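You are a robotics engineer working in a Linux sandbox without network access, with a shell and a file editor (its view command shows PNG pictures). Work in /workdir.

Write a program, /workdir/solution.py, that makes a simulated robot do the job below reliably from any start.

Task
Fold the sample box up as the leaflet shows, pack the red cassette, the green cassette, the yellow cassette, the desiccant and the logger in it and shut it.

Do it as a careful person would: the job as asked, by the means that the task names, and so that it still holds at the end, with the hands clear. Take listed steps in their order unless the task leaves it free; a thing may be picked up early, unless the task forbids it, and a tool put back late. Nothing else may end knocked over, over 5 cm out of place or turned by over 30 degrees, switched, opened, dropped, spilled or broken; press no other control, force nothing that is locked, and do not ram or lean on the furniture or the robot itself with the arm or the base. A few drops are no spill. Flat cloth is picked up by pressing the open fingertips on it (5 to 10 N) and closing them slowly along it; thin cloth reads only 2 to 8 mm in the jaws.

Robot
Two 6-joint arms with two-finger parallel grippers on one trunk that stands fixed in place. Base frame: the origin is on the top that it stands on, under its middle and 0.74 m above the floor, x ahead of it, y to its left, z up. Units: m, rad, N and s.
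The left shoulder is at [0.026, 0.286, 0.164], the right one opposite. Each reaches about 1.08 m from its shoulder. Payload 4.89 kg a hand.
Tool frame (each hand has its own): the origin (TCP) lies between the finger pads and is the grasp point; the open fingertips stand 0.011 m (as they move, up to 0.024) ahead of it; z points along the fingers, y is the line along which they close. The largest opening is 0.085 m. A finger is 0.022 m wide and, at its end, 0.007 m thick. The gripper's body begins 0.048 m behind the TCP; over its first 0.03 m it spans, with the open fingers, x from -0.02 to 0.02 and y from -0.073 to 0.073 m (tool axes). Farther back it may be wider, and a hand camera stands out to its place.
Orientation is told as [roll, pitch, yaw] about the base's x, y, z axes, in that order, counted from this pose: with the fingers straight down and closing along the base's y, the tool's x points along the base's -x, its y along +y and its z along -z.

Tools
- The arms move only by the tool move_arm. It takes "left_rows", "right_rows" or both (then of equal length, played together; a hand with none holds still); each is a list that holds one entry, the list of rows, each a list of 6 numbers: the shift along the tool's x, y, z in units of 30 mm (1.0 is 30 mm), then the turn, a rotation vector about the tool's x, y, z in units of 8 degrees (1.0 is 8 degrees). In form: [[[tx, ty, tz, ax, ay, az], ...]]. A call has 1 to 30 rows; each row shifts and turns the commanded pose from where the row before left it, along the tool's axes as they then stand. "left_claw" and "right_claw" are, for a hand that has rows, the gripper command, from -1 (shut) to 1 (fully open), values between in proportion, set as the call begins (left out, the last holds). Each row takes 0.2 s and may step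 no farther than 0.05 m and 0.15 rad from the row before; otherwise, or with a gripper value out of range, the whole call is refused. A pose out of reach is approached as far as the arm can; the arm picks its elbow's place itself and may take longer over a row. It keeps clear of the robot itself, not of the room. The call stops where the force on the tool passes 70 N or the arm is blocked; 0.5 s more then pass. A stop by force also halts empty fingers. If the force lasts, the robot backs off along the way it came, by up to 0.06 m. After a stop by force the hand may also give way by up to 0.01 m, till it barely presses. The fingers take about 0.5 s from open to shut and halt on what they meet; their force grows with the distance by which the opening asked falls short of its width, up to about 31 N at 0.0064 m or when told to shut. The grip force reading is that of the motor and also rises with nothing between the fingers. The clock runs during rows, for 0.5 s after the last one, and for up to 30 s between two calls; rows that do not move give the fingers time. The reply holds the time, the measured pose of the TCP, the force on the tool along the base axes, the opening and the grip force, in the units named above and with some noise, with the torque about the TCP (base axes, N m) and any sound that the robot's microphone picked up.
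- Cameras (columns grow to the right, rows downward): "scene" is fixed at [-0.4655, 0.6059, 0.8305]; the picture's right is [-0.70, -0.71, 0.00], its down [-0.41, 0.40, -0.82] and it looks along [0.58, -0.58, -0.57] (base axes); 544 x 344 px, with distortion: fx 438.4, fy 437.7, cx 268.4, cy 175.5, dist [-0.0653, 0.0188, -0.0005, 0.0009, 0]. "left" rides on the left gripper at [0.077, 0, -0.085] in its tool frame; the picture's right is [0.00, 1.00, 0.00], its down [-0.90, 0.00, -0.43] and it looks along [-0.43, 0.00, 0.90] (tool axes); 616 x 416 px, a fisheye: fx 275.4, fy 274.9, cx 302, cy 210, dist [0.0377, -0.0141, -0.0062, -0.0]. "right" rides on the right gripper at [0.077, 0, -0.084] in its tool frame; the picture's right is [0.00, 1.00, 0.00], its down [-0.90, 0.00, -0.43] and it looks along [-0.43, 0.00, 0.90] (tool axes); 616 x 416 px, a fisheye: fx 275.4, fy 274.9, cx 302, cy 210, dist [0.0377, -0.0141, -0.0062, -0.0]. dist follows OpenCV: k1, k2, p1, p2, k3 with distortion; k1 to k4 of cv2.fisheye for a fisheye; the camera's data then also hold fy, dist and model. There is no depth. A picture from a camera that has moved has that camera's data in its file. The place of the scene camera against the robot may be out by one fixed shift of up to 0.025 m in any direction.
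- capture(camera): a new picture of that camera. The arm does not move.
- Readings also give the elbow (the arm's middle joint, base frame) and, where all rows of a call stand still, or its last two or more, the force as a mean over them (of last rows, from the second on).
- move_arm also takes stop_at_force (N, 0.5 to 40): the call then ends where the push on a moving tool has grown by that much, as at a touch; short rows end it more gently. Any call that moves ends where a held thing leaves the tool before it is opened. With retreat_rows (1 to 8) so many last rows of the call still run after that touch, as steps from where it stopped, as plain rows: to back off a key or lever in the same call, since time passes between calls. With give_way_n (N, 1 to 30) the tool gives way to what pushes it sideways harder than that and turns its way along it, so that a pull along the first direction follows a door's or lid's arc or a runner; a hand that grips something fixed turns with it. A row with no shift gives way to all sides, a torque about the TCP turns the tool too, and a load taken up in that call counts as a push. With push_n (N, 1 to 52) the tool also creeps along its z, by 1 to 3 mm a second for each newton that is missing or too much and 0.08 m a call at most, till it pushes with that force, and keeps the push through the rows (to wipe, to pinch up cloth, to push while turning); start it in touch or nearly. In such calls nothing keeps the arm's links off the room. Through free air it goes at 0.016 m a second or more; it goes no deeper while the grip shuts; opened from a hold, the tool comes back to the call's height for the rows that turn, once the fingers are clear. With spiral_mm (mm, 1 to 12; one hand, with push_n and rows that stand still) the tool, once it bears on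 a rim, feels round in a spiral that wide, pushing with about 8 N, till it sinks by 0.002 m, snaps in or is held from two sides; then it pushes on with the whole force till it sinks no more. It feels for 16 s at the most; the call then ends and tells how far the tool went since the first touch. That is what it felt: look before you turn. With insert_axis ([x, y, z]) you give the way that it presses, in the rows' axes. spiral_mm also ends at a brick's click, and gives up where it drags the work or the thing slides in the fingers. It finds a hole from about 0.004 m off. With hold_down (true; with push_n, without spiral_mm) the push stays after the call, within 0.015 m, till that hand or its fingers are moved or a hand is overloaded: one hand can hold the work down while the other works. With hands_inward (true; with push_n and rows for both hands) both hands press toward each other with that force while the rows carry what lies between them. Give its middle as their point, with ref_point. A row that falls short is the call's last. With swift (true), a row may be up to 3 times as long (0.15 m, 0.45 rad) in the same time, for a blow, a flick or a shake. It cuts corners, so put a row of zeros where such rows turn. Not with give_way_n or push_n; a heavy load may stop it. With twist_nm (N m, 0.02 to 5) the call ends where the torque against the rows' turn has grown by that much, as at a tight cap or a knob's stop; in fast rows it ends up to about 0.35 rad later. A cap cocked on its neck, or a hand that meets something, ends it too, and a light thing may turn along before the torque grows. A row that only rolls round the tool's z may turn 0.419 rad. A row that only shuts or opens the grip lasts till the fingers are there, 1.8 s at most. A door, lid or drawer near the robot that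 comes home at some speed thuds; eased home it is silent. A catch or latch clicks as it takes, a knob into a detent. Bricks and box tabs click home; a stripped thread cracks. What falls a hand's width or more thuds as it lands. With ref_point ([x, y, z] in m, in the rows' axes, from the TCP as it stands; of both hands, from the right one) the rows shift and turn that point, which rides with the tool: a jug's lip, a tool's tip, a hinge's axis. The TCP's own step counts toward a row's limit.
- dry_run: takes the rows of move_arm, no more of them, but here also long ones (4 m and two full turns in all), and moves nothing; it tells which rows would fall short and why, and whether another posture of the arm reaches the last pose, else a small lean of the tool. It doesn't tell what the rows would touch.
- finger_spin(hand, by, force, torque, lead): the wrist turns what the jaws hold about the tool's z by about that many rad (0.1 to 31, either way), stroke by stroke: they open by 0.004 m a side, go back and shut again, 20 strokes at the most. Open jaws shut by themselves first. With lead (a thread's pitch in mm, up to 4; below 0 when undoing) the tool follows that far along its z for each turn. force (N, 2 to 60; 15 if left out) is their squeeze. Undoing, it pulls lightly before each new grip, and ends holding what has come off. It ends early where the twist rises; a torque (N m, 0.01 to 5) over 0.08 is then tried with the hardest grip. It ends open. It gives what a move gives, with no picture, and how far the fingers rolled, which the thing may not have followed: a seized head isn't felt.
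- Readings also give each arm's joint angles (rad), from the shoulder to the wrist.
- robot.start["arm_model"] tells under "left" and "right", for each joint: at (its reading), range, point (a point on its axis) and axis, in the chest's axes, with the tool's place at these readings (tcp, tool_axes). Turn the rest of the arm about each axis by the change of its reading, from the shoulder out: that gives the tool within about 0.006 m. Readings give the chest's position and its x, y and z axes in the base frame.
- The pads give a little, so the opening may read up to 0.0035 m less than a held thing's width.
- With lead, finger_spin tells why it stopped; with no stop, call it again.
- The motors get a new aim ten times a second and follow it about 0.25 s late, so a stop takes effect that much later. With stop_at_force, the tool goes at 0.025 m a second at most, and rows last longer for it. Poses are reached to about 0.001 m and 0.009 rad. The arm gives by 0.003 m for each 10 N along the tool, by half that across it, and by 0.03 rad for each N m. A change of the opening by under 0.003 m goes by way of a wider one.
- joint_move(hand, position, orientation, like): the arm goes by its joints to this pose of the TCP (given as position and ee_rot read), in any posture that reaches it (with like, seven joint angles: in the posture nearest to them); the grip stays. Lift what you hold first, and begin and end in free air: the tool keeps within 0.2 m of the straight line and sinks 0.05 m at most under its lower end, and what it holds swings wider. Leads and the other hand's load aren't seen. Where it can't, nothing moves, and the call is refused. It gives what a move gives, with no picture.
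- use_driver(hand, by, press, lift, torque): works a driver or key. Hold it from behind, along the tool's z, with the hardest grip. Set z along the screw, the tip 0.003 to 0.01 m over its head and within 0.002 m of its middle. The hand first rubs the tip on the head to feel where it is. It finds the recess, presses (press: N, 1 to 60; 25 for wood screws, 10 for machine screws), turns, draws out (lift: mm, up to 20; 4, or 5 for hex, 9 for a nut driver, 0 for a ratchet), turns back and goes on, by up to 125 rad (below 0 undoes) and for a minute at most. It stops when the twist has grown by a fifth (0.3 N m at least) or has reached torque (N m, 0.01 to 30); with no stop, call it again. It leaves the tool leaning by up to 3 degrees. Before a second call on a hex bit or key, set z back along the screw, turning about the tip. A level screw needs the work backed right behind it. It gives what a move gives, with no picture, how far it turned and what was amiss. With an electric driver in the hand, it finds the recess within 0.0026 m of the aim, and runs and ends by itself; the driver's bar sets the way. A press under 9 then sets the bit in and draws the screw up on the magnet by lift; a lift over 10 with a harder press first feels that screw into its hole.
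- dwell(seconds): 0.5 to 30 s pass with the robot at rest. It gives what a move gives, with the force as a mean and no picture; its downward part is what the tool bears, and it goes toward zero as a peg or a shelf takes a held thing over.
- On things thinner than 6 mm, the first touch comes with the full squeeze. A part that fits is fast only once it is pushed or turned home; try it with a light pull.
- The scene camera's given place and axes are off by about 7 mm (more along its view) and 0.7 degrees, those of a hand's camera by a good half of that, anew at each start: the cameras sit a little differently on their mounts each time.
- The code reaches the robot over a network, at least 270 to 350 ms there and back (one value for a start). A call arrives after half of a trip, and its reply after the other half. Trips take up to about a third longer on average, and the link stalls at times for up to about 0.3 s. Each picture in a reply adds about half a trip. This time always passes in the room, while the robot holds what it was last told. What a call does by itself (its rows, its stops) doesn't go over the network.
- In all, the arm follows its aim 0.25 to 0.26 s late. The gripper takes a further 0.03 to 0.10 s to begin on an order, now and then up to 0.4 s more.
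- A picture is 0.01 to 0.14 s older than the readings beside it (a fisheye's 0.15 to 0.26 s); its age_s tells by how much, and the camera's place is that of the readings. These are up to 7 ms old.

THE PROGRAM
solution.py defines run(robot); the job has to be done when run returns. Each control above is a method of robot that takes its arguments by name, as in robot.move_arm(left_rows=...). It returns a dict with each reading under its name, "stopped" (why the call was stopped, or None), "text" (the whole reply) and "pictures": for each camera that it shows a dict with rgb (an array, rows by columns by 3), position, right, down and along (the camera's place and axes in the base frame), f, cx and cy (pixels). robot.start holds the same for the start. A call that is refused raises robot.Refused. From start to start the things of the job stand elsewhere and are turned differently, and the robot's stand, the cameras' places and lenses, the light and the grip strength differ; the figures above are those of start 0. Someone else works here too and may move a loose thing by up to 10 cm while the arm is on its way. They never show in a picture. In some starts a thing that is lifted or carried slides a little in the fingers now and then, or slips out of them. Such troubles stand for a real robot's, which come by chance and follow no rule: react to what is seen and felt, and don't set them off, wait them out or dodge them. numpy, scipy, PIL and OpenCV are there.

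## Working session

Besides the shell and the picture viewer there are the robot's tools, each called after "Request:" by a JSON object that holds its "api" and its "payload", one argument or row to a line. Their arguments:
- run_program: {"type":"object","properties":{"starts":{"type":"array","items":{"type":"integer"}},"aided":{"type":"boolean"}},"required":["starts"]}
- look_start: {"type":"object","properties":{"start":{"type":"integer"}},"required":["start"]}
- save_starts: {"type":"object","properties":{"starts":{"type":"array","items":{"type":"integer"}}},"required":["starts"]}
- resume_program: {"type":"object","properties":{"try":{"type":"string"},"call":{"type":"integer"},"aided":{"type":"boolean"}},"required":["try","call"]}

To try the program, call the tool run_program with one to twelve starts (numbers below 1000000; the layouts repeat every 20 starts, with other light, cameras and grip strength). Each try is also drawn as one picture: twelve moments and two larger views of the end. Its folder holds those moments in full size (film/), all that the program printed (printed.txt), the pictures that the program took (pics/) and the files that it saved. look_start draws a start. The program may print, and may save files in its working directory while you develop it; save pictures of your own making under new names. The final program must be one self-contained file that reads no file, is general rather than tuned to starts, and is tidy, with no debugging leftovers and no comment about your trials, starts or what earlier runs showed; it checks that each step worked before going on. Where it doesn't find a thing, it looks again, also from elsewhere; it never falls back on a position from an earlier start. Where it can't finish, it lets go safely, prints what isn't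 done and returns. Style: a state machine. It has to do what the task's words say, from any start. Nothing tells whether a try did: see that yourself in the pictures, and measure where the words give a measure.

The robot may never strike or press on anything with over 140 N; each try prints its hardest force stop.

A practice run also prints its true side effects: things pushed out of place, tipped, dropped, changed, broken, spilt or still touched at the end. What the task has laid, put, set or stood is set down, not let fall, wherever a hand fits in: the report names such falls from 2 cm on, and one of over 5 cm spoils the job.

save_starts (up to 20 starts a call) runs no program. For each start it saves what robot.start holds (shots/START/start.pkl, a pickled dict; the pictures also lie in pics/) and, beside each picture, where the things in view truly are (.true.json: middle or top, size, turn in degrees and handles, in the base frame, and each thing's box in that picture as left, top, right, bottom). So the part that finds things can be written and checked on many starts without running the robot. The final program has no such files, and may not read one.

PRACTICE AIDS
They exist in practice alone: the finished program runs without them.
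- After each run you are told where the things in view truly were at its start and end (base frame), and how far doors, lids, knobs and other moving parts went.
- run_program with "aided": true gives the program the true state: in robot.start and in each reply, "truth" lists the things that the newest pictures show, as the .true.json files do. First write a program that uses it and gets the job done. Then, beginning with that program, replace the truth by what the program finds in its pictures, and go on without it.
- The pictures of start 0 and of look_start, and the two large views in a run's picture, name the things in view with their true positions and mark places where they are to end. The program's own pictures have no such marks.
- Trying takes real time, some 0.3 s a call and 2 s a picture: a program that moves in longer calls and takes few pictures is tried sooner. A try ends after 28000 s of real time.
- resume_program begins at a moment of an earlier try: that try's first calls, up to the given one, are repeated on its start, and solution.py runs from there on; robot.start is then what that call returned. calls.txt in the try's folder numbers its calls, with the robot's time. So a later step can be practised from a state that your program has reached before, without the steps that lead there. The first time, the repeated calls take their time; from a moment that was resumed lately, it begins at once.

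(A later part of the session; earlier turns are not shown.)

```bash
cd /workdir; cat src/a_geom.py src/b_model.py src/c_vision.py
```

```text
"""Fold a mailer box from its flat blank, pack five things in it and shut it.

The job is a state machine (class Job).  Each state acts, looks at what it did and names the next state.
The box is found by fitting the outline of a hinged model to the hand cameras' pictures.
Box frame: origin in the middle of the floor, Y toward the front wall, X toward the left side, z up.
Lengths are in m; angles are in degrees unless they are a yaw, which is in rad.
"""
import re

import cv2
import numpy as np
from scipy import ndimage
from scipy.spatial.transform import Rotation

HANDS = ('left', 'right')
UP = np.array([0., 0., 1.])


# ---------------------------------------------------------------- geometry

def turn(vector):
    return Rotation.from_rotvec(np.asarray(vector, float)).as_matrix()


def yawed(yaw):
    c, s = np.cos(yaw), np.sin(yaw)
    return np.array([[c, -s, 0], [s, c, 0], [0, 0, 1.]])


def wrap(yaw):
    return (yaw + np.pi) % (2 * np.pi) - np.pi


def polar(radius, angle):
    return radius * np.array([np.cos(np.radians(angle)), np.sin(np.radians(angle))])


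def tool_axes(roll_pitch_yaw):
    return Rotation.from_euler('xyz', roll_pitch_yaw).as_matrix() @ np.diag([-1., 1., -1.])


def attitude(azimuth, lean_x=0., lean_y=0.):
    """Fingers down, the camera on the side of azimuth, the hand's body leaning toward +x and +y."""
    return turn(np.radians([-lean_y, lean_x, 0])) @ tool_axes([0, 0, np.radians(azimuth) - np.pi])


def tip_ahead(opening):
    """How far the fingertips stand ahead of the TCP; they swing on parallel links."""
    across = 0.037 - (0.085 - np.clip(opening, 0, 0.085)) / 2
    return 0.011 + np.sqrt(0.05745 ** 2 - across ** 2) - 0.04395


# ---------------------------------------------------------------- the box's model

CARD = 0.003
SIDE_X, END_Y, EAR_Y, WALL = 0.0815, 0.0865, 0.0835, 0.052
FRONT_LENGTH, LID_LENGTH = 0.1045, 0.163
WING_X, LID_Y, FLAP_Y = 0.077, -0.137, -0.3
SIDES = {'left': 1, 'right': -1}


def cut_pattern():
    """name: (parent, a point of the crease, the way out from the crease, outline), all on the flat blank."""
    def whole(half):
        return half + [(-x, y) for x, y in half[::-1]]

    panels = {
        'floor': (None, None, None, whole([(SIDE_X, -END_Y), (SIDE_X, END_Y)])),
        'front wall': ('floor', (0, END_Y), (0, 1), whole([(SIDE_X, END_Y), (SIDE_X, 0.137)])),
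        'wall top': ('front wall', (0, 0.137), (0, 1), whole([(0.079, 0.137), (0.079, 0.143)])),
        'inner wall': ('wall top', (0, 0.143), (0, 1), whole([(0.079, 0.143), (0.0765, 0.191), (0.062, 0.191), (0.06, 0.194), (0.028, 0.194), (0.026, 0.191)])),
        'back wall': ('floor', (0, -END_Y), (0, -1), whole([(SIDE_X, -END_Y), (SIDE_X, LID_Y)])),
        'lid': ('back wall', (0, LID_Y), (0, -1), whole([(WING_X, LID_Y), (WING_X, FLAP_Y)])),
        'flap': ('lid', (0, FLAP_Y), (0, -1), whole([(0.072, FLAP_Y), (0.062, -0.34)])),
    }
    side = [(SIDE_X, -EAR_Y), (0.1315, -EAR_Y), (0.1315, EAR_Y), (SIDE_X, EAR_Y)]
    ear = [(0.0845, EAR_Y), (0.129, EAR_Y), (0.129, 0.1235), (0.12, 0.1415), (0.0845, 0.1415)]
    wing = [(WING_X, -0.142), (0.089, -0.147), (0.101, -0.159), (0.11, -0.172), (0.117, -0.187), (0.117, -0.277), (WING_X, -0.294)]
    for name, s in SIDES.items():
        panels[f'{name} side'] = ('floor', (s * SIDE_X, 0), (s, 0), [(s * x, y) for x, y in side])
        panels[f'{name} wing'] = ('lid', (s * WING_X, 0), (s, 0), [(s * x, y) for x, y in wing])
        for end, e in (('front', 1), ('back', -1)):
            panels[f'{name} {end} ear'] = (f'{name} side', (0, e * EAR_Y), (0, e), [(s * x, e * y) for x, y in ear])
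    return panels


def rim(outline, spacing=0.006):
    """Points round an outline, corners included, and the outline's direction at each (zero at corners)."""
    points, directions = [], []
    for a, b in zip(np.array(outline, float), np.roll(outline, -1, axis=0)):
        length = np.linalg.norm(b - a)
        count = max(2, round(length / spacing))
        points += [a + (b - a) * k / count for k in range(count)]
        directions += [(b - a) / length * (k > 0) for k in range(count)]
    return np.pad(points, ((0, 0), (0, 1))), np.pad(directions, ((0, 0), (0, 1)))


PANELS = cut_pattern()
HINGES = [name for name in PANELS if name != 'floor']
TRAY = [name for name in HINGES if name not in ('back wall', 'lid', 'flap', 'left wing', 'right wing')]
RIMS = {name: rim(panel[3]) for name, panel in PANELS.items()}


def place_panels(box):
    """Turn and shift of each panel for a box: a dict of x, y, yaw, tilt and the hinges' angles."""
    tilted = turn([np.radians(box['tilt']), 0, 0])
    pivot = np.array([0, -END_Y, 0])
    R = yawed(box['yaw'])
    placed = {'floor': (R @ tilted, np.array([box['x'], box['y'], 0]) + R @ (pivot - tilted @ pivot))}
    for name in HINGES:
        parent, point, out, _ = PANELS[name]
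        R, t = placed[parent]
        c, s = np.cos(np.radians(box[name])), np.sin(np.radians(box[name]))
        out = np.array([*out, 0.])
        fold = np.eye(3) + (c - 1) * (np.outer(out, out) + np.outer(UP, UP)) + s * (np.outer(UP, out) - np.outer(out, UP))
        point = np.array([*point, CARD / 2])
        placed[name] = (R @ fold, t + R @ (point - fold @ point))
    return placed


def rim_points(box):
    """All rim points in the base frame, as [under face, upper face], and the rims' directions."""
    placed = place_panels(box)
    under, upper, along = [], [], []
    for name, (points, directions) in RIMS.items():
        R, t = placed[name]
        under.append(points @ R.T + t)
        upper.append(under[-1] + CARD * R[:, 2])
        along.append(directions @ R.T)
    return np.array([np.vstack(under), np.vstack(upper)]), np.vstack(along)


def flat_box(x=0., y=0., yaw=0.):
    return {'x': x, 'y': y, 'yaw': yaw, 'tilt': 0., **{name: 0. for name in HINGES}}


# ---------------------------------------------------------------- vision

POSE_SPREADS = {'x': 0.02, 'y': 0.02, 'yaw': 0.2}


class View:
    """A picture of a hand camera, white-balanced on the table, with the camera's pose corrected by its mount."""

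    def __init__(self, hand, picture, mount):
        self.hand, self.picture = hand, picture
        self.set_mount(mount)
        rgb = picture['rgb'].astype(np.float32)
        soft = cv2.GaussianBlur(rgb, (0, 0), 0.8) + 4
        red, blue = np.log(soft[..., 0] / soft[..., 1]), np.log(soft[..., 2] / soft[..., 1])
        grey = soft[..., 1] > 0.4 * np.percentile(soft[..., 1], 90)
        cast = np.zeros(2)
        for width in (0.2, 0.12, 0.06):
            near = grey & (np.hypot(red - cast[0], blue - cast[1]) < width)
            if near.sum() > 100:
                cast = np.array([np.median(red[near]), np.median(blue[near])])
        self.gain = np.exp([-cast[0], 0, -cast[1]]).astype(np.float32)
        red, blue = red - cast[0], blue - cast[1]
        warm = red - blue
        self.light = soft[..., 1] / np.median(soft[..., 1][near if near.any() else grey])
        self.warmth = rgb[..., 0] * self.gain[0] - rgb[..., 2] * self.gain[2]
        self.card = (warm > 0.27) & (warm < 1.25) & (red > 0.05) & (red < 0.55) & (blue < -0.1) & (self.light > 0.1)
        self.table = (np.abs(warm) < 0.2) & (np.abs(red) < 0.15) & (self.light > 0.33)

    @property
    def rgb(self):
        return self.picture['rgb'] * self.gain

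    def set_mount(self, mount):
        """mount: shift (m) and turn (rad) of the camera, in its own axes."""
        axes = np.column_stack([self.picture[k] for k in ('right', 'down', 'along')])
        self.position = np.asarray(self.picture['position']) + axes @ mount[:3]
        self.axes = axes @ turn(mount[3:])

    def bend(self, angle):
        k, a2 = self.picture['dist'], angle * angle
        return angle * (1 + a2 * (k[0] + a2 * (k[1] + a2 * (k[2] + a2 * k[3]))))

    def project(self, points):
        p = self.picture
        q = (np.asarray(points) - self.position) @ self.axes
        r = np.hypot(q[..., 0], q[..., 1]) + 1e-12
        angle = np.arctan2(r, q[..., 2])
        scale = (self.bend(np.minimum(angle, 1.3)) + np.maximum(angle - 1.3, 0)) / r
        return np.stack([q[..., 0] * scale * p['f'] + p['cx'], q[..., 1] * scale * p['fy'] + p['cy']], -1)

    def on_level(self, pixel, height):
        """The point at this height that a pixel shows."""
        p = self.picture
        u = np.array([(pixel[0] - p['cx']) / p['f'], (pixel[1] - p['cy']) / p['fy']])
        bent = angle = np.linalg.norm(u) + 1e-9
        for _ in range(5):
            angle += bent - self.bend(angle)
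        ray = self.axes @ np.r_[u / bent * np.sin(angle), np.cos(angle)]
        return self.position + ray * (self.position[2] - height) / max(-ray[2], 0.05)

    @staticmethod
    def sample(image, pixels, smooth=False):
        maps = np.asarray(pixels, np.float32)
        return cv2.remap(np.asarray(image, np.float32), maps[..., 0], maps[..., 1], cv2.INTER_LINEAR if smooth else cv2.INTER_NEAREST)

    def silhouette(self, pixels):
        """The mask that the projected rim points cover."""
        mask = np.zeros(self.card.shape, np.uint8)
        fixed = np.round(pixels * 16).astype(np.int32)
        first = 0
        for points, _ in RIMS.values():
            under, upper = fixed[:, first:first + len(points)]
            first += len(points)
            for face in (under, upper, (under + upper) // 2):
                cv2.fillPoly(mask, [face], 1, shift=4)
        return mask

    def mismatch(self, box):
        """How many pixels contradict the box: table where it would be, card where it would not."""
        mask = self.silhouette(self.project(rim_points(box)[0])) > 0
        return np.count_nonzero(mask & self.table) + np.count_nonzero(~mask & self.card)

    def edges(self, box, reach):
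        """Match the box's silhouette with card-to-table edges within reach (px) along its normals.

        Returns the faces and indices of the matched rim points, their normals, the edges' places along
        those normals, and how many silhouette points were neither hidden nor out of the picture.
        """
        points, along = rim_points(box)
        pixels = self.project(points)
        mask = self.silhouette(pixels)
        tangent = self.project(points[0] + 0.001 * along) - pixels[0]
        length = np.linalg.norm(tangent, axis=1)
        normal = tangent[:, ::-1] * [1, -1] / (length[:, None] + 1e-9)
        found = []
        for n in (normal, -normal):
            face = np.argmax((pixels * n).sum(-1), axis=0)
            start = pixels[face, np.arange(len(n))]
            cover = self.sample(mask, start[:, None] + n[:, None] * np.array([-3, -1.5, 2, 3.5, 5])[:, None])
            index = np.flatnonzero((cover[:, :2].min(1) > 0) & (cover[:, 2:].max(1) == 0) & (length > 0.1))
            found.append((face[index], index, n[index], start[index]))
        face, index, normal, start = (np.concatenate(part) for part in zip(*found))
        if len(index) == 0:
            return face, index, normal, np.zeros(0), 0
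        steps = np.arange(-reach - 3, reach + 3.1, 0.5)
        line = start[:, None] + normal[:, None] * steps[:, None]
        card, table = self.sample(self.card, line) > 0, self.sample(self.table, line) > 0
        warmth = self.sample(self.warmth, line, smooth=True)
        inner, outer = warmth[:, 1:-11], warmth[:, 11:-1]
        drop = np.where(card[:, 1:-11] & table[:, 11:-1] & table[:, 12:], warmth[:, 4:-8] - warmth[:, 8:-4], 0)
        peak = (drop > 6) & (drop >= ndimage.maximum_filter1d(drop, 9, axis=1))
        at = np.argmin(np.where(peak, np.abs(steps[6:-6]), 1e9), axis=1)
        row = np.arange(len(at))
        high, low = inner[row, at], outer[row, at]
        share = (warmth[row[:, None], at[:, None] + np.arange(2, 11)] - low[:, None]) / np.maximum(high - low, 1)[:, None]
        offset = steps[at + 2] - 0.25 + 0.5 * np.clip(share, 0, 1).sum(1)
        ok = peak[row, at]
        middle = len(steps) // 2
        plain = (card | table)[:, [middle - 6, middle + 6]].all(1)
        place = (start * normal).sum(1) + offset
        return face[ok], index[ok], normal[ok], place[ok], np.count_nonzero(plain | ok)


def fit_box(views, box, spreads, mounts=None, reaches=(14, 9, 6, 4, 3)):
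    """Fit the entries of box that spreads names, each held to its first value by its spread.

    With mounts (a dict by hand) the cameras' mounts are fitted too, in place.
    Returns the box, the share of its visible silhouette that was matched and the entries' standard errors.
    """
    names = list(spreads)
    hands = sorted({view.hand for view in views}) if mounts else []
    scale = np.array([spreads[name] for name in names] + ([0.004] * 3 + [0.007] * 3) * len(hands))
    first = np.array([box[name] for name in names] + [0.] * 6 * len(hands))
    x = (np.concatenate([first[:len(names)]] + [mounts[hand] for hand in hands]) - first) / scale

    def unpack(x):
        values = first + x * scale
        for k, hand in enumerate(hands):
            mounts[hand] = values[len(names) + 6 * k:][:6]
        for view in views if hands else []:
            view.set_mount(mounts[view.hand])
        return {**box, **dict(zip(names, values))}

    def misses(x):
        points = rim_points(unpack(x))[0]
        return np.concatenate([(view.project(points[face, index]) * normal).sum(1) - place
                               for view, (face, index, normal, place, _) in zip(views, matches)])

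    for reach in reaches:
        current = unpack(x)
        matches = [view.edges(current, reach) for view in views]
        miss = misses(x)
        slope = np.column_stack([(misses(x + 1e-3 * e) - miss) / 1e-3 for e in np.eye(len(x))])
        step = np.zeros(len(x))
        for width in np.array([1, 0.5, 0.25, 0.25, 0.25]) * reach:
            weight = 0.5 / (1 + ((miss + slope @ step) / width) ** 2) ** 2
            normal_matrix = slope.T @ (weight[:, None] * slope) + np.eye(len(x))
            step = -np.linalg.solve(normal_matrix, slope.T @ (weight * miss) + x)
        x = x + step
    matched = np.count_nonzero(np.abs(misses(x)) < 1.5)
    errors = dict(zip(names, np.sqrt(np.diag(np.linalg.inv(normal_matrix))) * scale))
    return unpack(x), matched / max(sum(match[4] for match in matches), 30), errors


def search_box(views, box, shift, swing, step=0.02):
    """The pose within shift (m) and swing (rad) of box at which its panels and surroundings best match."""
    inside = []
    for name, (R, t) in place_panels({**box, 'x': 0., 'y': 0., 'yaw': 0.}).items():
        points = RIMS[name][0][1::6]
        middle = RIMS[name][0].mean(0)
        inside.append((middle + (points - middle) * 0.75) @ R.T + t)
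    inside = np.vstack(inside)
    ground = np.mgrid[-0.2:0.21:0.025, -0.4:0.27:0.025, 0:1:2].reshape(3, -1).T
    gap = np.min(np.linalg.norm(ground[:, None, :2] - inside[:, :2], axis=2) - 0.7 * inside[:, 2], axis=1)
    around = ground[(gap > 0.028) & (gap < 0.06) & ((np.abs(ground[:, 0]) > SIDE_X) | (np.abs(ground[:, 1] + 0.1) > 0.2))]
    points = np.vstack([inside, around]).astype(np.float32)
    sign = np.r_[np.full(len(inside), 1 / len(inside)), np.full(len(around), -1 / len(around))]
    offsets = np.mgrid[-shift:shift + 1e-6:step, -shift:shift + 1e-6:step, 0:1:2].reshape(3, -1).T + [box['x'], box['y'], 0]
    evidence = [view.card.astype(np.float32) - view.table for view in views]
    tried = []
    for yaw in box['yaw'] + np.arange(-swing, swing + 1e-6, step * 8):
        placed = offsets[:, None] + points @ yawed(yaw).T
        score = sum(view.sample(shown, view.project(placed)) for view, shown in zip(views, evidence)) @ sign
        k = np.argmax(score)
        tried.append((score[k], {**box, 'x': offsets[k, 0], 'y': offsets[k, 1], 'yaw': wrap(yaw)}))
    tried.sort(key=lambda entry: -entry[0])
    fitted = [fit_box(views, guess, POSE_SPREADS, reaches=(20, 20, 14, 9, 6))[0] for _, guess in tried[:4]]
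    return min(fitted, key=lambda guess: sum(view.mismatch(guess) for view in views))
```

```bash
cd /workdir; cat src/d_items.py; cat harness.py; cat dev/mock.py; cat dev/ed.py; cat m.sh l.sh; nproc; free -g
```

```text
# ---------------------------------------------------------------- the things on the table

def disc(radius, height):
    return np.array([[*polar(radius, angle), height] for angle in range(0, 360, 15)])


def block(length, width, height):
    return np.array([[x * length / 2, y * width / 2, z] for x in (-1, 1) for y in (-1, 1) for z in (0, height)])


class Item:
    """A thing to pack: the hue and shape of its coloured part, its size, and its place in the box."""

    def __init__(self, name, hue, shape, width, height, slot, oblong=False):
        self.name, self.hue, self.shape, self.width, self.height = name, hue, shape, width, height
        self.slot, self.oblong = slot, oblong
        self.place, self.yaw, self.packed = None, 0., False

    def patches(self, view):
        """The pixels of each patch of this thing's colour, with its holes filled."""
        hue, saturation, _ = cv2.split(cv2.cvtColor(cv2.GaussianBlur(view.rgb, (0, 0), 0.6), cv2.COLOR_RGB2HSV))
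        middle, spread, vivid = self.hue
        mask = (np.abs((hue - middle + 180) % 360 - 180) < spread) & (saturation > vivid) & (view.light > 0.13)
        outlines, nesting = cv2.findContours(mask.astype(np.uint8), cv2.RETR_CCOMP, cv2.CHAIN_APPROX_SIMPLE)
        for k, outline in enumerate(outlines):
            if nesting[0, k, 3] < 0 and 50 < cv2.contourArea(cv2.convexHull(outline)) < 30000:
                yield np.argwhere(cv2.fillConvexPoly(np.zeros(mask.shape, np.uint8), cv2.convexHull(outline), 1))[:, ::-1]

    def overlap(self, view, blob, place, yaw, level):
        """Shift the shape till its picture is centred on the blob; returns how well they cover each other, and where."""
        middle = level + self.shape[:, 2].mean()
        target = view.on_level(blob.mean(0), middle)
        corner = blob.min(0) - 20
        seen = np.zeros(np.ptp(blob, axis=0)[::-1] + 41, bool)
        seen[tuple((blob - corner).T[::-1])] = True
        for _ in range(2):
            hull = cv2.convexHull(view.project(self.shape @ yawed(yaw).T + [*place, level]).astype(np.float32))[:, 0]
            moments = cv2.moments(hull)
            centre = np.array([moments['m10'], moments['m01']]) / max(moments['m00'], 1e-6)
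            place = place + (target - view.on_level(centre, middle))[:2]
        drawn = cv2.fillConvexPoly(np.zeros(seen.shape, np.uint8), np.round((hull - corner) * 16).astype(np.int32), 1, shift=4) > 0
        common = np.count_nonzero(drawn & seen)
        return common / (len(blob) + max(moments['m00'], common) - common), place, yaw

    def sightings(self, view, level=0.):
        """(fit, place, yaw) for each patch of the picture that looks like this thing."""
        found = []
        for blob in self.patches(view):
            place = view.on_level(blob.mean(0), level + self.shape[:, 2].mean())[:2]
            if not (0 < place[0] < 0.8 and -0.45 < place[1] < 0.5):
                continue
            fit = self.overlap(view, blob, place, 0., level)
            if self.oblong and fit[0] > 0.3:
                for steps in (np.arange(0, 180, 10), np.arange(-6, 7, 1.5)):
                    fit = max((self.overlap(view, blob, fit[1], fit[2] + np.radians(s), level) for s in steps), key=lambda f: f[0])
            if fit[0] > 0.7:
                found.append(fit)
        return found

    def find(self, views, level=0., near=None, agreeing=1):
        """Set place and yaw to what the views agree on; tells whether the thing was seen."""
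        found = [fit for view in views for fit in self.sightings(view, level)
                 if near is None or np.linalg.norm(fit[1] - near) < 0.03]
        if not found:
            return False
        weights, places = np.array([fit[0] for fit in found]) ** 6, np.array([fit[1] for fit in found])
        together = np.linalg.norm(places[:, None] - places, axis=2) < 0.012
        weights = weights * together[np.argmax(together @ weights)]
        if np.count_nonzero(weights) < agreeing:
            return False
        self.place, self.yaw = weights @ places / weights.sum(), found[np.argmax(weights)][2]
        return True


def packing_list():
    cassette = disc(0.0175, 0.027)
    return [
        Item('red cassette', (358, 16, 0.25), cassette, 0.041, 0.032, (-0.045, -0.033)),
        Item('green cassette', (140, 30, 0.2), cassette, 0.041, 0.032, (0., -0.052)),
        Item('yellow cassette', (53, 10, 0.25), cassette, 0.041, 0.032, (0.045, -0.033)),
        Item('desiccant', (26, 13, 0.3), disc(0.012, 0.03), 0.03, 0.03, (-0.04, 0.03)),
        Item('logger', (220, 14, 0.3), block(0.056, 0.034, 0.02), 0.034, 0.02, (0.025, 0.027), oblong=True),
    ]


def contrast(view):
    """How sharply each pixel stands out from its neighbours."""
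    shade = np.log(cv2.GaussianBlur(view.rgb, (0, 0), 0.7) + 10)
    return np.abs(shade - cv2.GaussianBlur(shade, (0, 0), 2.5)).max(-1)


def unhidden(views):
    """The pixels that the hand's own dark fingers cover in none of these views."""
    own = np.max([view.light for view in views], axis=0) < 0.35
    return cv2.dilate(own.astype(np.uint8), np.ones((25, 25), np.uint8)) == 0


def find_wall(views):
    """x of the table's far edge, which is the longest line across it."""
    grid = np.moveaxis(np.mgrid[0.45:0.9:0.002, -0.1:0.45:0.005, 0:1:2][..., 0], 0, -1)
    clear = unhidden(views)
    total, count = 0, 0
    for view in views:
        pixels = view.project(grid)
        seen = view.sample(clear, pixels)
        total, count = total + seen * np.minimum(view.sample(contrast(view), pixels, True), 0.1), count + seen
    line = np.median(total / np.maximum(count, 1), axis=1)
    return grid[np.argmax(ndimage.uniform_filter1d(line, 5)), 0, 0]


class Clutter:
    """The heights of what stands on the table: where in space all views agree on an edge."""

    CELL, CORNER = 0.005, np.array([0.2, -0.35])

    def __init__(self, views, wall, items):
        self.wall = wall
        grid = np.moveaxis(np.mgrid[self.CORNER[0]:wall:self.CELL, self.CORNER[1]:0.55:self.CELL, 0:0.28:self.CELL], 0, -1)
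        clear = unhidden(views).astype(np.float32)
        seen, agreed = np.zeros((2, *grid.shape[:3]), np.uint8)
        for view in views:
            away = cv2.distanceTransform((contrast(view) < 0.045).astype(np.uint8), cv2.DIST_L2, 3)
            for k, points in enumerate(grid):
                pixels = view.project(points)
                visible = view.sample(clear, pixels) > 0
                seen[k] += visible
                agreed[k] += visible & (view.sample(away, pixels) <= 0.002 * view.picture['f'] / np.linalg.norm(points - view.position, axis=-1))
        solid = (seen >= 3) & (agreed >= seen - seen // 7)
        groups = ndimage.label(ndimage.binary_dilation(solid))[0]
        solid &= np.isin(groups, groups[..., :20][solid[..., :20]])
        self.places = grid[:, :, 0, :2].copy()
        self.heights = (solid * (grid[..., 2] + self.CELL)).max(-1)
        self.known = seen[..., 4] >= 3
        for item in items:
            own = np.linalg.norm(self.places - item.place, axis=-1) < item.width / 2 + (0.025 if item.oblong else 0.012)
            self.heights[own & (self.heights < 0.07)] = 0

    def obstacles(self, others, lowest=0.02):
        """Upright posts as rows of x, y, radius, height: the clutter's cells and the other items."""
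        standing = self.heights > lowest
        cells = np.column_stack([self.places[standing], np.zeros(standing.sum()), self.heights[standing]])
        things = [[*item.place, 0.033 if item.oblong else item.width / 2, item.height] for item in others]
        return np.vstack([cells, np.reshape(things, (-1, 4))])

    def crowding(self, points, others):
        """How badly these points of the hand intrude on the wall and on what stands around."""
        posts = self.obstacles(others)
        posts = posts[np.linalg.norm(posts[:, :2] - points[:, :2].mean(0), axis=1) < 0.16]
        across = np.linalg.norm(points[:, None, :2] - posts[:, :2], axis=2) - posts[:, 2]
        gap = np.maximum(across, points[:, None, 2] - posts[:, 3]).min(axis=1, initial=1.)
        return np.mean(np.maximum(0.015 - gap, 0) ** 2) + 30 * np.mean(np.maximum(points[:, 0] - self.wall + 0.008, 0) ** 2)


def hand_outline(opening):
    """Points on the outside of the hand, in the tool's axes from the TCP."""
    half, knuckle = opening / 2, 0.051 + 0.26 * opening
    sections = [(tip_ahead(opening), 0.011, half + 0.007), (0., 0.011, half + 0.008), (-0.018, 0.014, half + 0.018),
                (-0.028, 0.018, half + 0.029), (-0.05, 0.018, knuckle), (-0.075, 0.02, knuckle)]
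    points = [[i * x, j * y, z] for z, x, y in sections for i in (-1, 0, 1) for j in (-1, -0.6, 0.6, 1)]
    points += [[*polar(0.048, angle), z] for angle in range(0, 360, 30) for z in (-0.085, -0.14)]
    return np.array(points + [[x, y, -0.08] for x in (0.06, 0.08, 0.1) for y in (-0.02, 0, 0.02)])


"""runs the state machine against a fake robot to catch python errors"""
import glob,pickle,sys,numpy as np
src=''.join(open(f).read() for f in sorted(glob.glob('/workdir/src/*.py')))
open('/tmp/whole.py','w').write(src); exec(compile(src,'/tmp/whole.py','exec'))
import os
st=pickle.load(open(sorted(glob.glob('/workdir/shots/*/start.pkl'))[0],'rb'))
caps,mounts=pickle.load(open('/workdir/runs/065_start31/caps.pkl','rb'))
class R:
    class Refused(Exception): pass
    def __init__(s): s.start=st; s.r=dict(st); s.n=0; s.t=0; s.rows=0
    def move_arm(s,**k):
        s.n+=1; r=dict(s.r,text='heard: click, click',stopped=None); m=0
        for h in HANDS:
            if h+'_rows' in k:
                p,A=np.array(r[h+'_position']),tool_axes(r[h+'_ee_rot']); m=len(k[h+'_rows'][0])
                for row in k[h+'_rows'][0]:
                    assert np.linalg.norm(row[:3])*.03<=.05 and np.linalg.norm(row[3:])*np.radians(8)<=.15,row
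                    p=p+A@np.array(row[:3])*.03; A=A@turn(np.array(row[3:])*np.radians(8))
                r[h+'_position']=p; r[h+'_ee_rot']=Rotation.from_matrix(A@np.diag([-1.,1,-1])).as_euler('xyz')
                if h+'_claw' in k: r[h+'_opening']=max((k[h+'_claw']+1)*.0425,s.held)
        s.t+=m*.2+1.2
        s.r=r; return r
    held=0.005
    def dwell(s,**k): s.n+=1; s.t+=k['seconds']; return s.r
    def dry_run(s,**k): return {'text':''}
    def capture(s,camera): s.n+=1; return {'pictures':{camera:[c for c in caps if c['hand']==camera][-1]['pic']}}
def require(c,m): pass
rb=R(); job=Job(rb)
n,k,d,ar=pickle.load(open('/workdir/runs/065_start31/st_30.pkl','rb'))
for i,v in zip(job.items,d.pop('items')): vars(i).update(v)
c=d.pop('clutter'); job.clutter=Clutter.__new__(Clutter); vars(job.clutter).update(c); vars(job).update(d)
job.items[0].place=np.array([0.27,0.1])
job.survey=lambda:'clear_the_way'
def rbx(views,scans=None): job.box={**job.box,**(scans or {})}; return True
job.read_box=rbx; job.glance=lambda h:None
def sb(v,b,*a): return b
search_box=sb
fit_box=lambda v,b,*a,**k:(b,1,{})
Item.find=lambda s,*a,**k:True
op=job.pick
def pick(it):
    rb.held=it.width; r=op(it); return r
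job.pick=pick
osd=job.set_down
def sd(*a): r=osd(*a); rb.held=0.005; return r
job.set_down=sd
for n in [n for n,f in vars(Job).items() if callable(f) and f.__code__.co_argcount==1 and n not in('run','still_to_fold','rolled','squared','rest_right','survey')]:
    def w(n=n,f=getattr(job,n)):
        print(n,rb.n,round(rb.t),end='; '); return f()
    setattr(job,n,w)
job.run(); print(rb.n,rb.t)
def sub(f,a,b,n=1):
    f='/workdir/'+f; s=open(f).read(); assert s.count(a)>=1,(f,a); open(f,'w').write(s.replace(a,b) if n==0 else s.replace(a,b,n))
#!/bin/bash
# m.sh run start from to [filter]: compact moves
awk -v a=$3 -v b=$4 '/^#/{n=substr($1,2)+0; if(n>=a&&n<=b)print}' /workdir/runs/$1_start$2/moves.txt | grep -v stand_back | grep -E "${5:-.}" | sed -E 's/ (L|R)(B|F)E=(8[5-9]|9[0-2])//g; s/^(#[0-9]+) [a-z_]*\./\1 /' | cut -c1-${6:-170}
#!/bin/bash
# l.sh [pattern of run dirs] : show logs of the newest run
n=$(ls -d /workdir/runs/*/ | sort -V | tail -1 | xargs basename | cut -d_ -f1)
for d in /workdir/runs/${n}_start${1:-*}/; do echo "#### $(basename $d)"; grep -v "${2:-XXXX}" $d/log.txt | cut -c1-${3:-200}; done
2
               total        used        free      shared  buff/cache   available
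Mem:               3           0           3           0           0           3
Swap:              0           0           0cat: harness.py: No such file or directory
```

```bash
cd /workdir; grep -n "==" runs/067_start47/log.txt | head -30; ./m.sh 067 47 155 260 | head -110
```

```text
1:== survey #0 t=0 
2:== clear_the_way #30 t=68 
9:== square_the_blank #60 t=133 
13:== fold_left_side #77 t=164 WT=1
16:== fold_right_side #96 t=221 LS=77
20:== fold_back_ears #126 t=300 LS=77
24:== fold_front_ears #154 t=373 LBE=89 LS=69
30:== raise_front_wall #202 t=486 LBE=89 LFE=90 LS=69 RFE=89
34:== roll_front_wall #232 t=560 FW=44 IW=3 LBE=89 LFE=90 LS=77 RFE=89 WT=23
37:== press_tabs #252 t=605 FW=52 IW=63 LBE=77 LFE=89 LS=92 RBE=85 RFE=89 WT=46
40:== press_tabs #272 t=642 FW=52 IW=63 LBE=76 LFE=90 LS=77 RFE=89 WT=46
41:== roll_front_wall #272 t=642 FW=52 IW=63 LBE=76 LFE=90 LS=77 RFE=89 WT=46
46:== roll_front_wall #291 t=686 FW=41 IW=7 LBE=71 LFE=90 LS=77 RFE=89 WT=73
51:== roll_front_wall #310 t=730 FW=43 IW=7 LBE=70 LFE=90 LS=77 RFE=89 WT=78
56:== roll_front_wall #345 t=809 FW=12 IW=-6 LBE=71 LFE=90 LS=77 RFE=88 WT=93
62:== roll_front_wall #368 t=860 FW=13 IW=-6 LBE=70 LFE=90 LS=75 RFE=88 WT=93
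#155 come_down l 89.6 50.1 75.7 F 0 1 1 o45.2  | B(170,-22,0) LS=69 RS=68
#156 come_down l 90.1 49.6 28.1 F 0 0 0 o45.2  | B(170,-22,0) LS=69 RS=68
#157 bring_to l 81.0 49.3 27.7 F 1 0 0 o2.9  | B(179,-21,0) LS=90 RS=68
#158 slide l 81.8 49.3 27.7 F 0 0 -1 o2.9  | B(172,-20,0) LS=90 RS=68
#159 bring_to l 81.8 48.3 30.1 F 0 -1 0 o44.6  | B(172,-19,0) LS=77 RS=68
#165 come_down l 88.5 49.8 74.7 F 0 0 0 o44.6  | B(172,-19,0) LS=77 RS=68
#166 come_down l 89.2 49.9 28.1 F 0 0 0 o44.6  | B(172,-19,0) LS=77 RS=68
#167 bring_to l 81.7 49.8 27.6 F 1 -1 0 o2.9  | B(180,-19,0) LS=90 RS=68
#168 slide l 81.9 50.2 27.9 F 0 0 0 o2.9  | B(172,-21,0) LS=89 RS=68
#169 bring_to l 82.0 50.2 30.3 F 0 0 0 o44.7  | B(172,-21,0) LS=77 RS=68
#175 come_down l 87.5 49.9 74.4 F 0 1 0 o45.0  | B(172,-21,0) LS=77 RS=68
#176 come_down l 87.5 49.6 28.0 F 0 0 1 o45.0  | B(172,-21,0) LS=77 RS=68
#177 bring_to l 81.5 49.7 27.4 F 0 0 2 o2.9  | B(179,-21,0) LS=90 RS=68
#178 slide l 81.0 50.1 27.2 F 0 -1 1 o2.9  | B(173,-21,0) LS=90 RS=68
#179 bring_to l 82.0 50.1 29.6 F 0 0 1 o44.5  | B(172,-21,0) LS=77 RS=68
#185 come_down r -0.3 -43.0 72.0 F 0 -1 0 o0.0  | B(172,-21,0) LS=77 RS=68
#186 come_down r -0.6 -43.6 10.7 F 0 0 0 o0.0  | B(172,-21,0) LS=77 RS=68
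#187 hold r -1.4 -44.3 4.5 F -8 -9 46 o0.0  | B(173,-20,0) LS=77 RS=68
#189 come_down l 117.1 124.1 75.3 F 0 0 -1 o0.0  | B(173,-20,0) LS=77 RS=68
#190 come_down l 116.2 126.0 18.4 F -1 0 0 o0.0  | B(173,-20,0) LS=77 RS=68
#191 fold_ear l 64.5 43.9 18.2 F -1 0 0 o0.0  | B(173,-20,0) LFE=165 LS=69 RS=68
#192 fold_ear l 43.4 105.2 90.2 F 0 0 0 o0.0  | B(173,-20,0) LS=69 RS=68
#193 come_down l -116.8 123.8 75.1 F 0 0 0 o0.0  | B(173,-20,0) LS=69 RS=68
#194 come_down l -114.7 123.2 18.3 F 0 0 1 o0.0  | B(173,-19,0) LS=69 RS=68
#195 fold_ear l -62.6 42.6 18.0 F 1 0 0 o0.0  | B(173,-19,0) LS=69 RFE=163 RS=68
#196 fold_ear l -42.9 103.0 90.8 F 0 1 0 o0.0  | B(173,-19,0) LS=69 RS=68
#197 lift_off r -1.6 -44.4 8.5 F 1 0 0 o0.0  | B(173,-19,0) LS=69 RS=68
#203 come_down l 90.9 -30.1 74.6 F 0 0 0 o45.1  | B(173,-19,0) LS=69 RS=68
#204 come_down l 90.7 -30.3 28.3 F 1 -1 0 o45.1  | B(173,-19,0) LS=69 RS=68
#205 bring_to l 81.5 -30.3 28.8 F 0 0 0 o2.7  | B(182,-19,0) LS=90 RS=68
#206 slide l 82.0 -30.1 28.5 F 0 -1 -1 o2.7  | B(173,-21,0) LS=90 RS=68
#207 bring_to l 82.0 -30.1 30.8 F -1 0 1 o44.6  | B(173,-21,0) LS=77 RS=68
#213 come_down r -1.9 -42.7 71.4 F 0 -1 0 o0.0  | B(173,-21,0) LS=77 RS=68
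#214 come_down r -0.1 -43.2 10.9 F 0 0 0 o0.0  | B(173,-21,0) LS=77 RS=68
#215 hold r -1.0 -42.8 4.4 F -8 -6 46 o0.0  | B(173,-21,0) LS=77 RS=68
#217 come_down l -6.8 207.4 78.2 F -1 1 0 o0.0  | B(173,-21,0) LS=77 RS=68
#218 come_down l -7.5 208.7 8.0 F 0 0 0 o0.0  | B(173,-21,0) LS=77 RS=68
#219 lift_edge l -7.2 208.5 -0.1 F 0 0 3 o0.0  | B(174,-21,0) LS=77 RS=68
#220 lift_edge l -7.2 202.7 -0.0 F 0 13 5 o0.0  | B(174,-21,0) LS=77 RS=68
#221 lift_edge l -7.4 187.2 52.0 F 0 3 0 o0.0  | B(174,-21,0) FW=19 IW=11 LS=77 RS=68 WT=12
#222 raise_front_wall l -7.4 167.8 56.8 F 1 3 2 o0.0  | B(174,-21,0) FW=8 IW=15 LS=77 RS=68 WT=49
#223 raise_front_wall l -7.5 211.6 35.9 F 0 1 1 o0.0  | B(174,-21,0) FW=4 IW=2 LS=77 RS=68 WT=22
#224 raise_front_wall l -12.5 207.4 7.5 F -1 0 0 o0.0  | B(174,-21,0) FW=4 IW=2 LS=77 RS=68 WT=22
#225 raise_front_wall l -10.4 61.0 82.2 F 1 1 2 o0.0  | B(174,-21,0) FW=90 IW=9 LFE=97 LS=77 RFE=103 WT=40
#226 raise_front_wall l -11.8 192.2 70.8 F 0 0 0 o0.0  | B(174,-20,0) FW=44 IW=3 LS=77 RS=68 WT=23
#227 lift_off r -1.6 -43.8 9.3 F 0 0 0 o0.0  | B(174,-21,0) FW=44 IW=3 LS=77 RS=68 WT=23
#233 come_down r -1.4 -82.2 71.4 F 0 0 1 o85.4  | B(174,-21,0) IW=3 LS=77 RS=68 WT=23
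#234 come_down r -0.5 -81.8 58.3 F 0 0 0 o85.4  | B(174,-21,0) IW=3 LS=77 RS=68
#235 roll_front_wall r 6.3 -80.3 37.4 F 2 -2 27 o87.1  | B(170,-21,0) IW=3 LS=92 RS=92
#237 come_down l 1.8 244.4 76.5 F 0 0 0 o50.6  | B(170,-21,0) FW=44 IW=3 LS=92 RBE=93 RS=92 WT=23
#238 come_down l 1.5 243.3 46.6 F 0 1 1 o50.6  | B(170,-21,0) FW=44 IW=3 LS=92 RBE=93 RS=92 WT=23
#239 roll_front_wall l 1.4 78.3 60.0 F -1 1 3 o50.6  | B(170,-21,0) FW=90 IW=13 LS=92 RBE=93 WT=68
#240 roll_front_wall l 1.4 69.8 48.4 F 1 0 3 o51.4  | B(170,-21,0) FW=90 IW=25 LS=92 RBE=93 WT=72
#241 roll_front_wall l 1.4 69.2 40.0 F -1 -1 5 o45.6  | B(170,-21,0) FW=90 IW=41 LS=92 RBE=93 WT=73
#242 roll_front_wall l 1.5 71.2 31.6 F 1 0 4 o41.5  | B(170,-21,0) FW=90 IW=56 LS=92 RBE=93 WT=75
#243 roll_front_wall l 1.6 73.6 25.8 F 0 0 4 o32.2  | B(170,-21,0) FW=90 IW=63 LS=92 RBE=93 WT=77
#244 roll_front_wall l 1.6 77.1 20.9 F 0 -1 -1 o24.3 stopped in row 4 (left hand): the held thing left the tool | B(170,-21,0) FW=88 IW=76 LS=90 WT=79
#245 roll_front_wall l 0.6 77.4 20.6 F 1 -4 2 o24.1  | B(170,-20,0) FW=88 IW=77 LS=90 WT=80
#246 roll_front_wall l 1.6 80.1 19.8 F 1 -1 3 o17.8  | B(169,-21,0) FW=89 IW=83 LS=90 WT=83
#247 roll_front_wall l 1.1 72.8 19.9 F 1 0 2 o32.5  | B(169,-21,0) FW=89 IW=69 LS=90 WT=76
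#248 roll_front_wall l 1.4 72.5 7.7 F 1 0 1 o32.6  | B(169,-21,0) FW=89 IW=72 LS=90 WT=79
#249 roll_front_wall l -0.0 82.8 7.0 F 2 -1 3 o9.3  | B(170,-27,0) FW=90 IW=111 LBE=94 LS=92 RBE=100 WT=69
#250 roll_front_wall l 1.6 83.9 7.0 F 1 -1 2 o9.3  | B(169,-21,0) FW=90 IW=111 LS=92 WT=69
#251 roll_front_wall l 1.2 82.6 8.4 F 0 -2 0 o40.0  | B(169,-20,0) FW=88 IW=93 LS=92 WT=67
#252 roll_front_wall l -0.0 78.7 89.0 F -1 1 0 o40.0  | B(169,-15,0,t1) FW=52 IW=63 LBE=77 LS=92 WT=46
#253 come_down l 1.5 74.9 74.7 F 0 0 1 o0.0  | B(169,-15,0) FW=52 IW=63 LBE=77 LS=92 RBE=84 WT=46
#254 come_down l 1.8 74.9 61.7 F 0 1 1 o0.0  | B(169,-15,0) FW=52 IW=66 LBE=76 LS=92 RBE=84 WT=47
#255 press_tabs l 1.2 74.6 53.4 F -4 1 20 o0.0  | B(169,-15,0) FW=52 IW=75 LBE=76 LS=92 RBE=84 WT=48
#256 press_tabs l -0.3 74.6 87.3 F 0 0 0 o0.0  | B(169,-15,0) FW=52 IW=63 LBE=76 LS=92 RBE=84 WT=46
#257 come_down l 40.8 75.2 76.4 F 0 0 0 o0.0  | B(169,-15,0) FW=52 IW=63 LBE=76 LS=92 RBE=84 WT=46
#258 come_down l 40.9 76.0 62.6 F 0 0 0 o0.0  | B(169,-15,0) FW=52 IW=65 LBE=76 LS=92 RBE=84 WT=47
#259 press_tabs l 40.7 74.7 53.2 F -1 1 20 o0.0  | B(169,-15,0) FW=52 IW=76 LBE=76 LS=92 RBE=84 WT=47
#260 press_tabs l 40.1 74.7 84.9 F -1 0 0 o0.0  | B(169,-15,0) FW=52 IW=63 LBE=76 LS=92 RBE=84 RS=91 WT=46
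```

```bash
cd /workdir; for s in 40 43 51 52; do echo "### $s"; grep -E "roll_front_wall|press_tabs" runs/067_start$s/moves.txt | grep -v "^==" | sed -E 's/ (L|R)(B|F)E=(8[5-9]|9[0-2])//g; s/^(#[0-9]+) [a-z_]*\./\1 /; s/roll_front_wall/roll/' | cut -c1-150 | sed -n '11,24p'; done
```

```text
### 40
#282 roll l 0.3 76.2 22.4 F 0 -3 2 o24.6 stopped in row 4 (left hand): the held thing left the tool | B(170,-21,1) FW=88 IW=55 RS=90 WT=96
#283 roll l -0.6 78.9 20.5 F -1 -3 1 o25.3  | B(171,-21,0) FW=89 IW=59 LS=90 WT=97
#284 roll l -0.2 78.2 20.0 F 1 -4 5 o20.4  | B(171,-20,0) FW=89 IW=65 LS=90 WT=95
#285 roll l 0.7 71.9 19.6 F 0 1 1 o33.2  | B(171,-20,1) FW=89 IW=50 LS=90 WT=93
#286 roll l 0.4 71.8 8.3 F 0 -1 0 o32.9  | B(171,-20,1) FW=89 IW=55 RS=90 WT=96
#287 roll l -0.8 83.0 8.5 F 1 2 9 o9.4  | B(172,-25,0) FW=90 IW=109 LBE=94 LS=91 RBE=95 WT=71
#288 roll l -0.4 83.8 8.4 F -1 -5 8 o9.4  | B(172,-23,0) FW=90 IW=108 LS=91 WT=72
#289 roll l -0.4 84.0 10.2 F 0 0 0 o39.7  | B(172,-23,0) FW=90 IW=103 LS=91 WT=76
#290 roll l -4.5 87.3 86.0 F -1 0 1 o40.4  | B(172,-23,0) FW=90 IW=102 LS=91 WT=77
#291 come_down l -0.9 84.2 74.5 F 0 -1 0 o0.1  | B(172,-23,0) FW=90 IW=102 LS=91 WT=78
#292 come_down l -2.5 84.1 60.9 F 0 0 0 o0.1  | B(172,-23,0) FW=90 IW=101 LS=91 WT=78
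#293 press_tabs l -2.9 82.7 53.0 F -6 0 22 o0.1 heard: click, click | B(172,-23,0) FW=90 IW=92 LS=91 WT=87
#294 press_tabs l -4.3 83.2 87.9 F 0 0 0 o0.1  | B(172,-23,0) FW=89 IW=92 LS=91 WT=87
#295 lift_off r 1.6 -81.6 54.3 F 0 0 0 o84.9  | B(172,-23,0) FW=89 IW=92 LS=91 WT=87
### 43
#319 roll l 0.7 77.1 21.9 F -1 -3 4 o24.6  | B(174,-15,1) FW=90 IW=55 LS=92 WT=98
#320 roll l -0.3 77.9 21.8 F 1 -2 4 o20.4  | B(175,-14,1) FW=89 IW=61 LBE=84 LS=92 WT=97
#321 roll l -0.6 71.4 20.8 F 0 3 0 o32.9  | B(175,-14,1) FW=90 IW=47 LBE=84 LS=92 WT=94
#322 roll l -0.7 71.9 8.6 F 0 3 3 o32.9  | B(175,-15,1) FW=90 IW=54 LBE=84 LS=92 WT=97
#323 roll l -0.6 78.7 8.4 F 0 0 7 o18.7  | B(175,-17,1) FW=89 IW=89 LS=92 RBE=93 WT=79
#324 roll l -0.9 83.0 8.2 F -1 1 8 o9.5  | B(175,-15,1) FW=90 IW=109 LS=92 WT=71
#325 roll l -0.9 83.0 10.1 F 1 1 0 o40.5  | B(175,-15,1) FW=90 IW=102 LS=92 WT=77
#326 roll l -1.0 81.2 87.5 F 0 1 0 o40.5  | B(175,-15,1) FW=90 IW=101 LS=92 WT=78
#327 come_down l -1.1 79.4 75.5 F 1 0 0 o0.2  | B(175,-15,1) FW=90 IW=100 LS=92 WT=78
#328 come_down l -1.1 80.3 62.6 F 0 0 0 o0.2  | B(175,-15,1) FW=90 IW=100 LS=92 WT=79
#329 press_tabs l -1.3 79.4 53.1 F -2 -1 16 o0.2 heard: click, click | B(175,-15,1) FW=90 IW=93 LS=92 WT=86
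#330 press_tabs l -1.9 80.2 86.7 F 0 0 0 o0.2  | B(175,-15,1) FW=89 IW=92 LS=92 WT=87
#331 lift_off r 0.9 -81.3 51.1 F 1 0 -1 o85.2  | B(174,-16,1) FW=89 IW=92 LBE=84 LS=92 WT=87
### 51
#187 roll l -0.2 76.5 23.5 F 0 -2 4 o24.8  | B(172,-18,0) FW=90 IW=52 LS=91 WT=98
#188 roll l 0.2 77.9 22.7 F -1 -4 5 o20.6  | B(172,-18,0) FW=90 IW=60 LS=91 WT=98
#189 roll l -0.8 71.2 22.4 F 1 2 1 o33.1  | B(172,-18,0) FW=90 IW=46 RS=90 WT=94
#190 roll l -0.6 71.3 10.0 F 0 2 3 o32.7  | B(172,-18,0) FW=90 IW=52 RS=90 WT=97
#191 roll l -0.7 77.0 9.6 F -1 -4 4 o23.9  | B(173,-20,0) FW=89 IW=67 RS=90 WT=94
#192 roll l -0.4 77.3 9.9 F 1 -4 3 o21.7  | B(172,-15,0) FW=89 IW=76 RS=90 WT=88
#201 come_down r -0.9 -84.4 72.7 F 0 0 0 o85.4  | B(172,-15,0) IW=40 LBE=84 LS=76 RBE=84 RS=73 WT=57
#202 come_down r -0.8 -84.4 59.7 F 0 0 0 o85.4  | B(172,-15,0) IW=40 LBE=84 LS=76 RBE=84 RS=73 WT=57
#203 roll r 1.7 -83.6 37.6 F 0 0 23 o88.2  | B(172,-15,0) IW=40 LBE=84 LS=92 RS=92
#205 come_down l -1.6 242.3 75.9 F 0 0 0 o50.3  | B(172,-14,0) FW=52 IW=40 LS=92 RS=92 WT=57
#206 come_down l -1.4 243.0 56.0 F 0 0 0 o50.3  | B(172,-14,0) FW=52 IW=40 LS=92 RS=92 WT=57
#207 roll l 0.4 78.2 56.5 F 0 0 1 o50.3  | B(172,-14,0) FW=52 IW=40 LS=92 WT=57
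#208 roll l 0.6 72.4 48.1 F -1 7 11 o52.9  | B(172,-15,0) FW=52 IW=42 LS=92 WT=76
#209 roll l 0.5 73.8 46.2 F -4 10 31 o51.1  | B(172,-15,0) FW=50 IW=22 LS=92 WT=94
### 52
#193 roll l -1.9 75.6 21.0 F 1 0 2 o25.4 stopped in row 4 (left hand): the held thing left the tool | B(169,-17,0) FW=89 IW=54 RS=91 WT=97
#194 roll l -2.3 76.0 21.0 F -1 -2 3 o25.4  | B(170,-17,0) FW=89 IW=54 RS=90 WT=97
#195 roll l -1.7 78.5 20.7 F 0 0 6 o20.6  | B(170,-18,0) FW=89 IW=62 RS=90 WT=97
#196 roll l -1.7 71.5 20.3 F -1 4 1 o33.6  | B(170,-18,0) FW=90 IW=48 RS=90 WT=93
#197 roll l -1.7 70.8 8.6 F 1 2 5 o34.0  | B(170,-18,0) FW=90 IW=52 RS=90 WT=97
#198 roll l -1.6 77.0 7.6 F 1 -2 2 o23.2  | B(170,-20,0) FW=89 IW=72 RBE=93 RS=90 WT=90
#199 roll l -2.8 78.1 7.8 F 1 -5 4 o21.1  | B(171,-16,0) FW=89 IW=82 RS=90 WT=84
#208 come_down r -0.8 -84.7 72.6 F 0 0 -1 o84.9  | B(170,-15,0) IW=43 LBE=84 LS=77 RS=74 WT=56
#209 come_down r -0.7 -84.9 59.0 F 0 -1 0 o84.9  | B(170,-15,0) IW=43 LBE=84 LS=77 RS=74 WT=56
#210 roll r 1.8 -83.9 38.3 F 0 -2 26 o87.9  | B(170,-15,0) IW=43 LS=92 RS=92
#212 come_down l -5.2 242.0 76.7 F 0 0 0 o50.5  | B(170,-15,0) FW=51 IW=43 LS=92 RS=92 WT=56
#213 come_down l -5.1 242.8 57.8 F 0 0 0 o50.5  | B(170,-15,0) FW=51 IW=43 LS=92 RS=92 WT=56
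#214 roll l -2.9 79.3 56.4 F 1 0 0 o50.5  | B(170,-15,0) FW=51 IW=43 LS=92 WT=56
#215 roll l -2.7 73.0 47.7 F -4 7 11 o53.3  | B(170,-15,0) FW=50 IW=46 RS=92 WT=74
```

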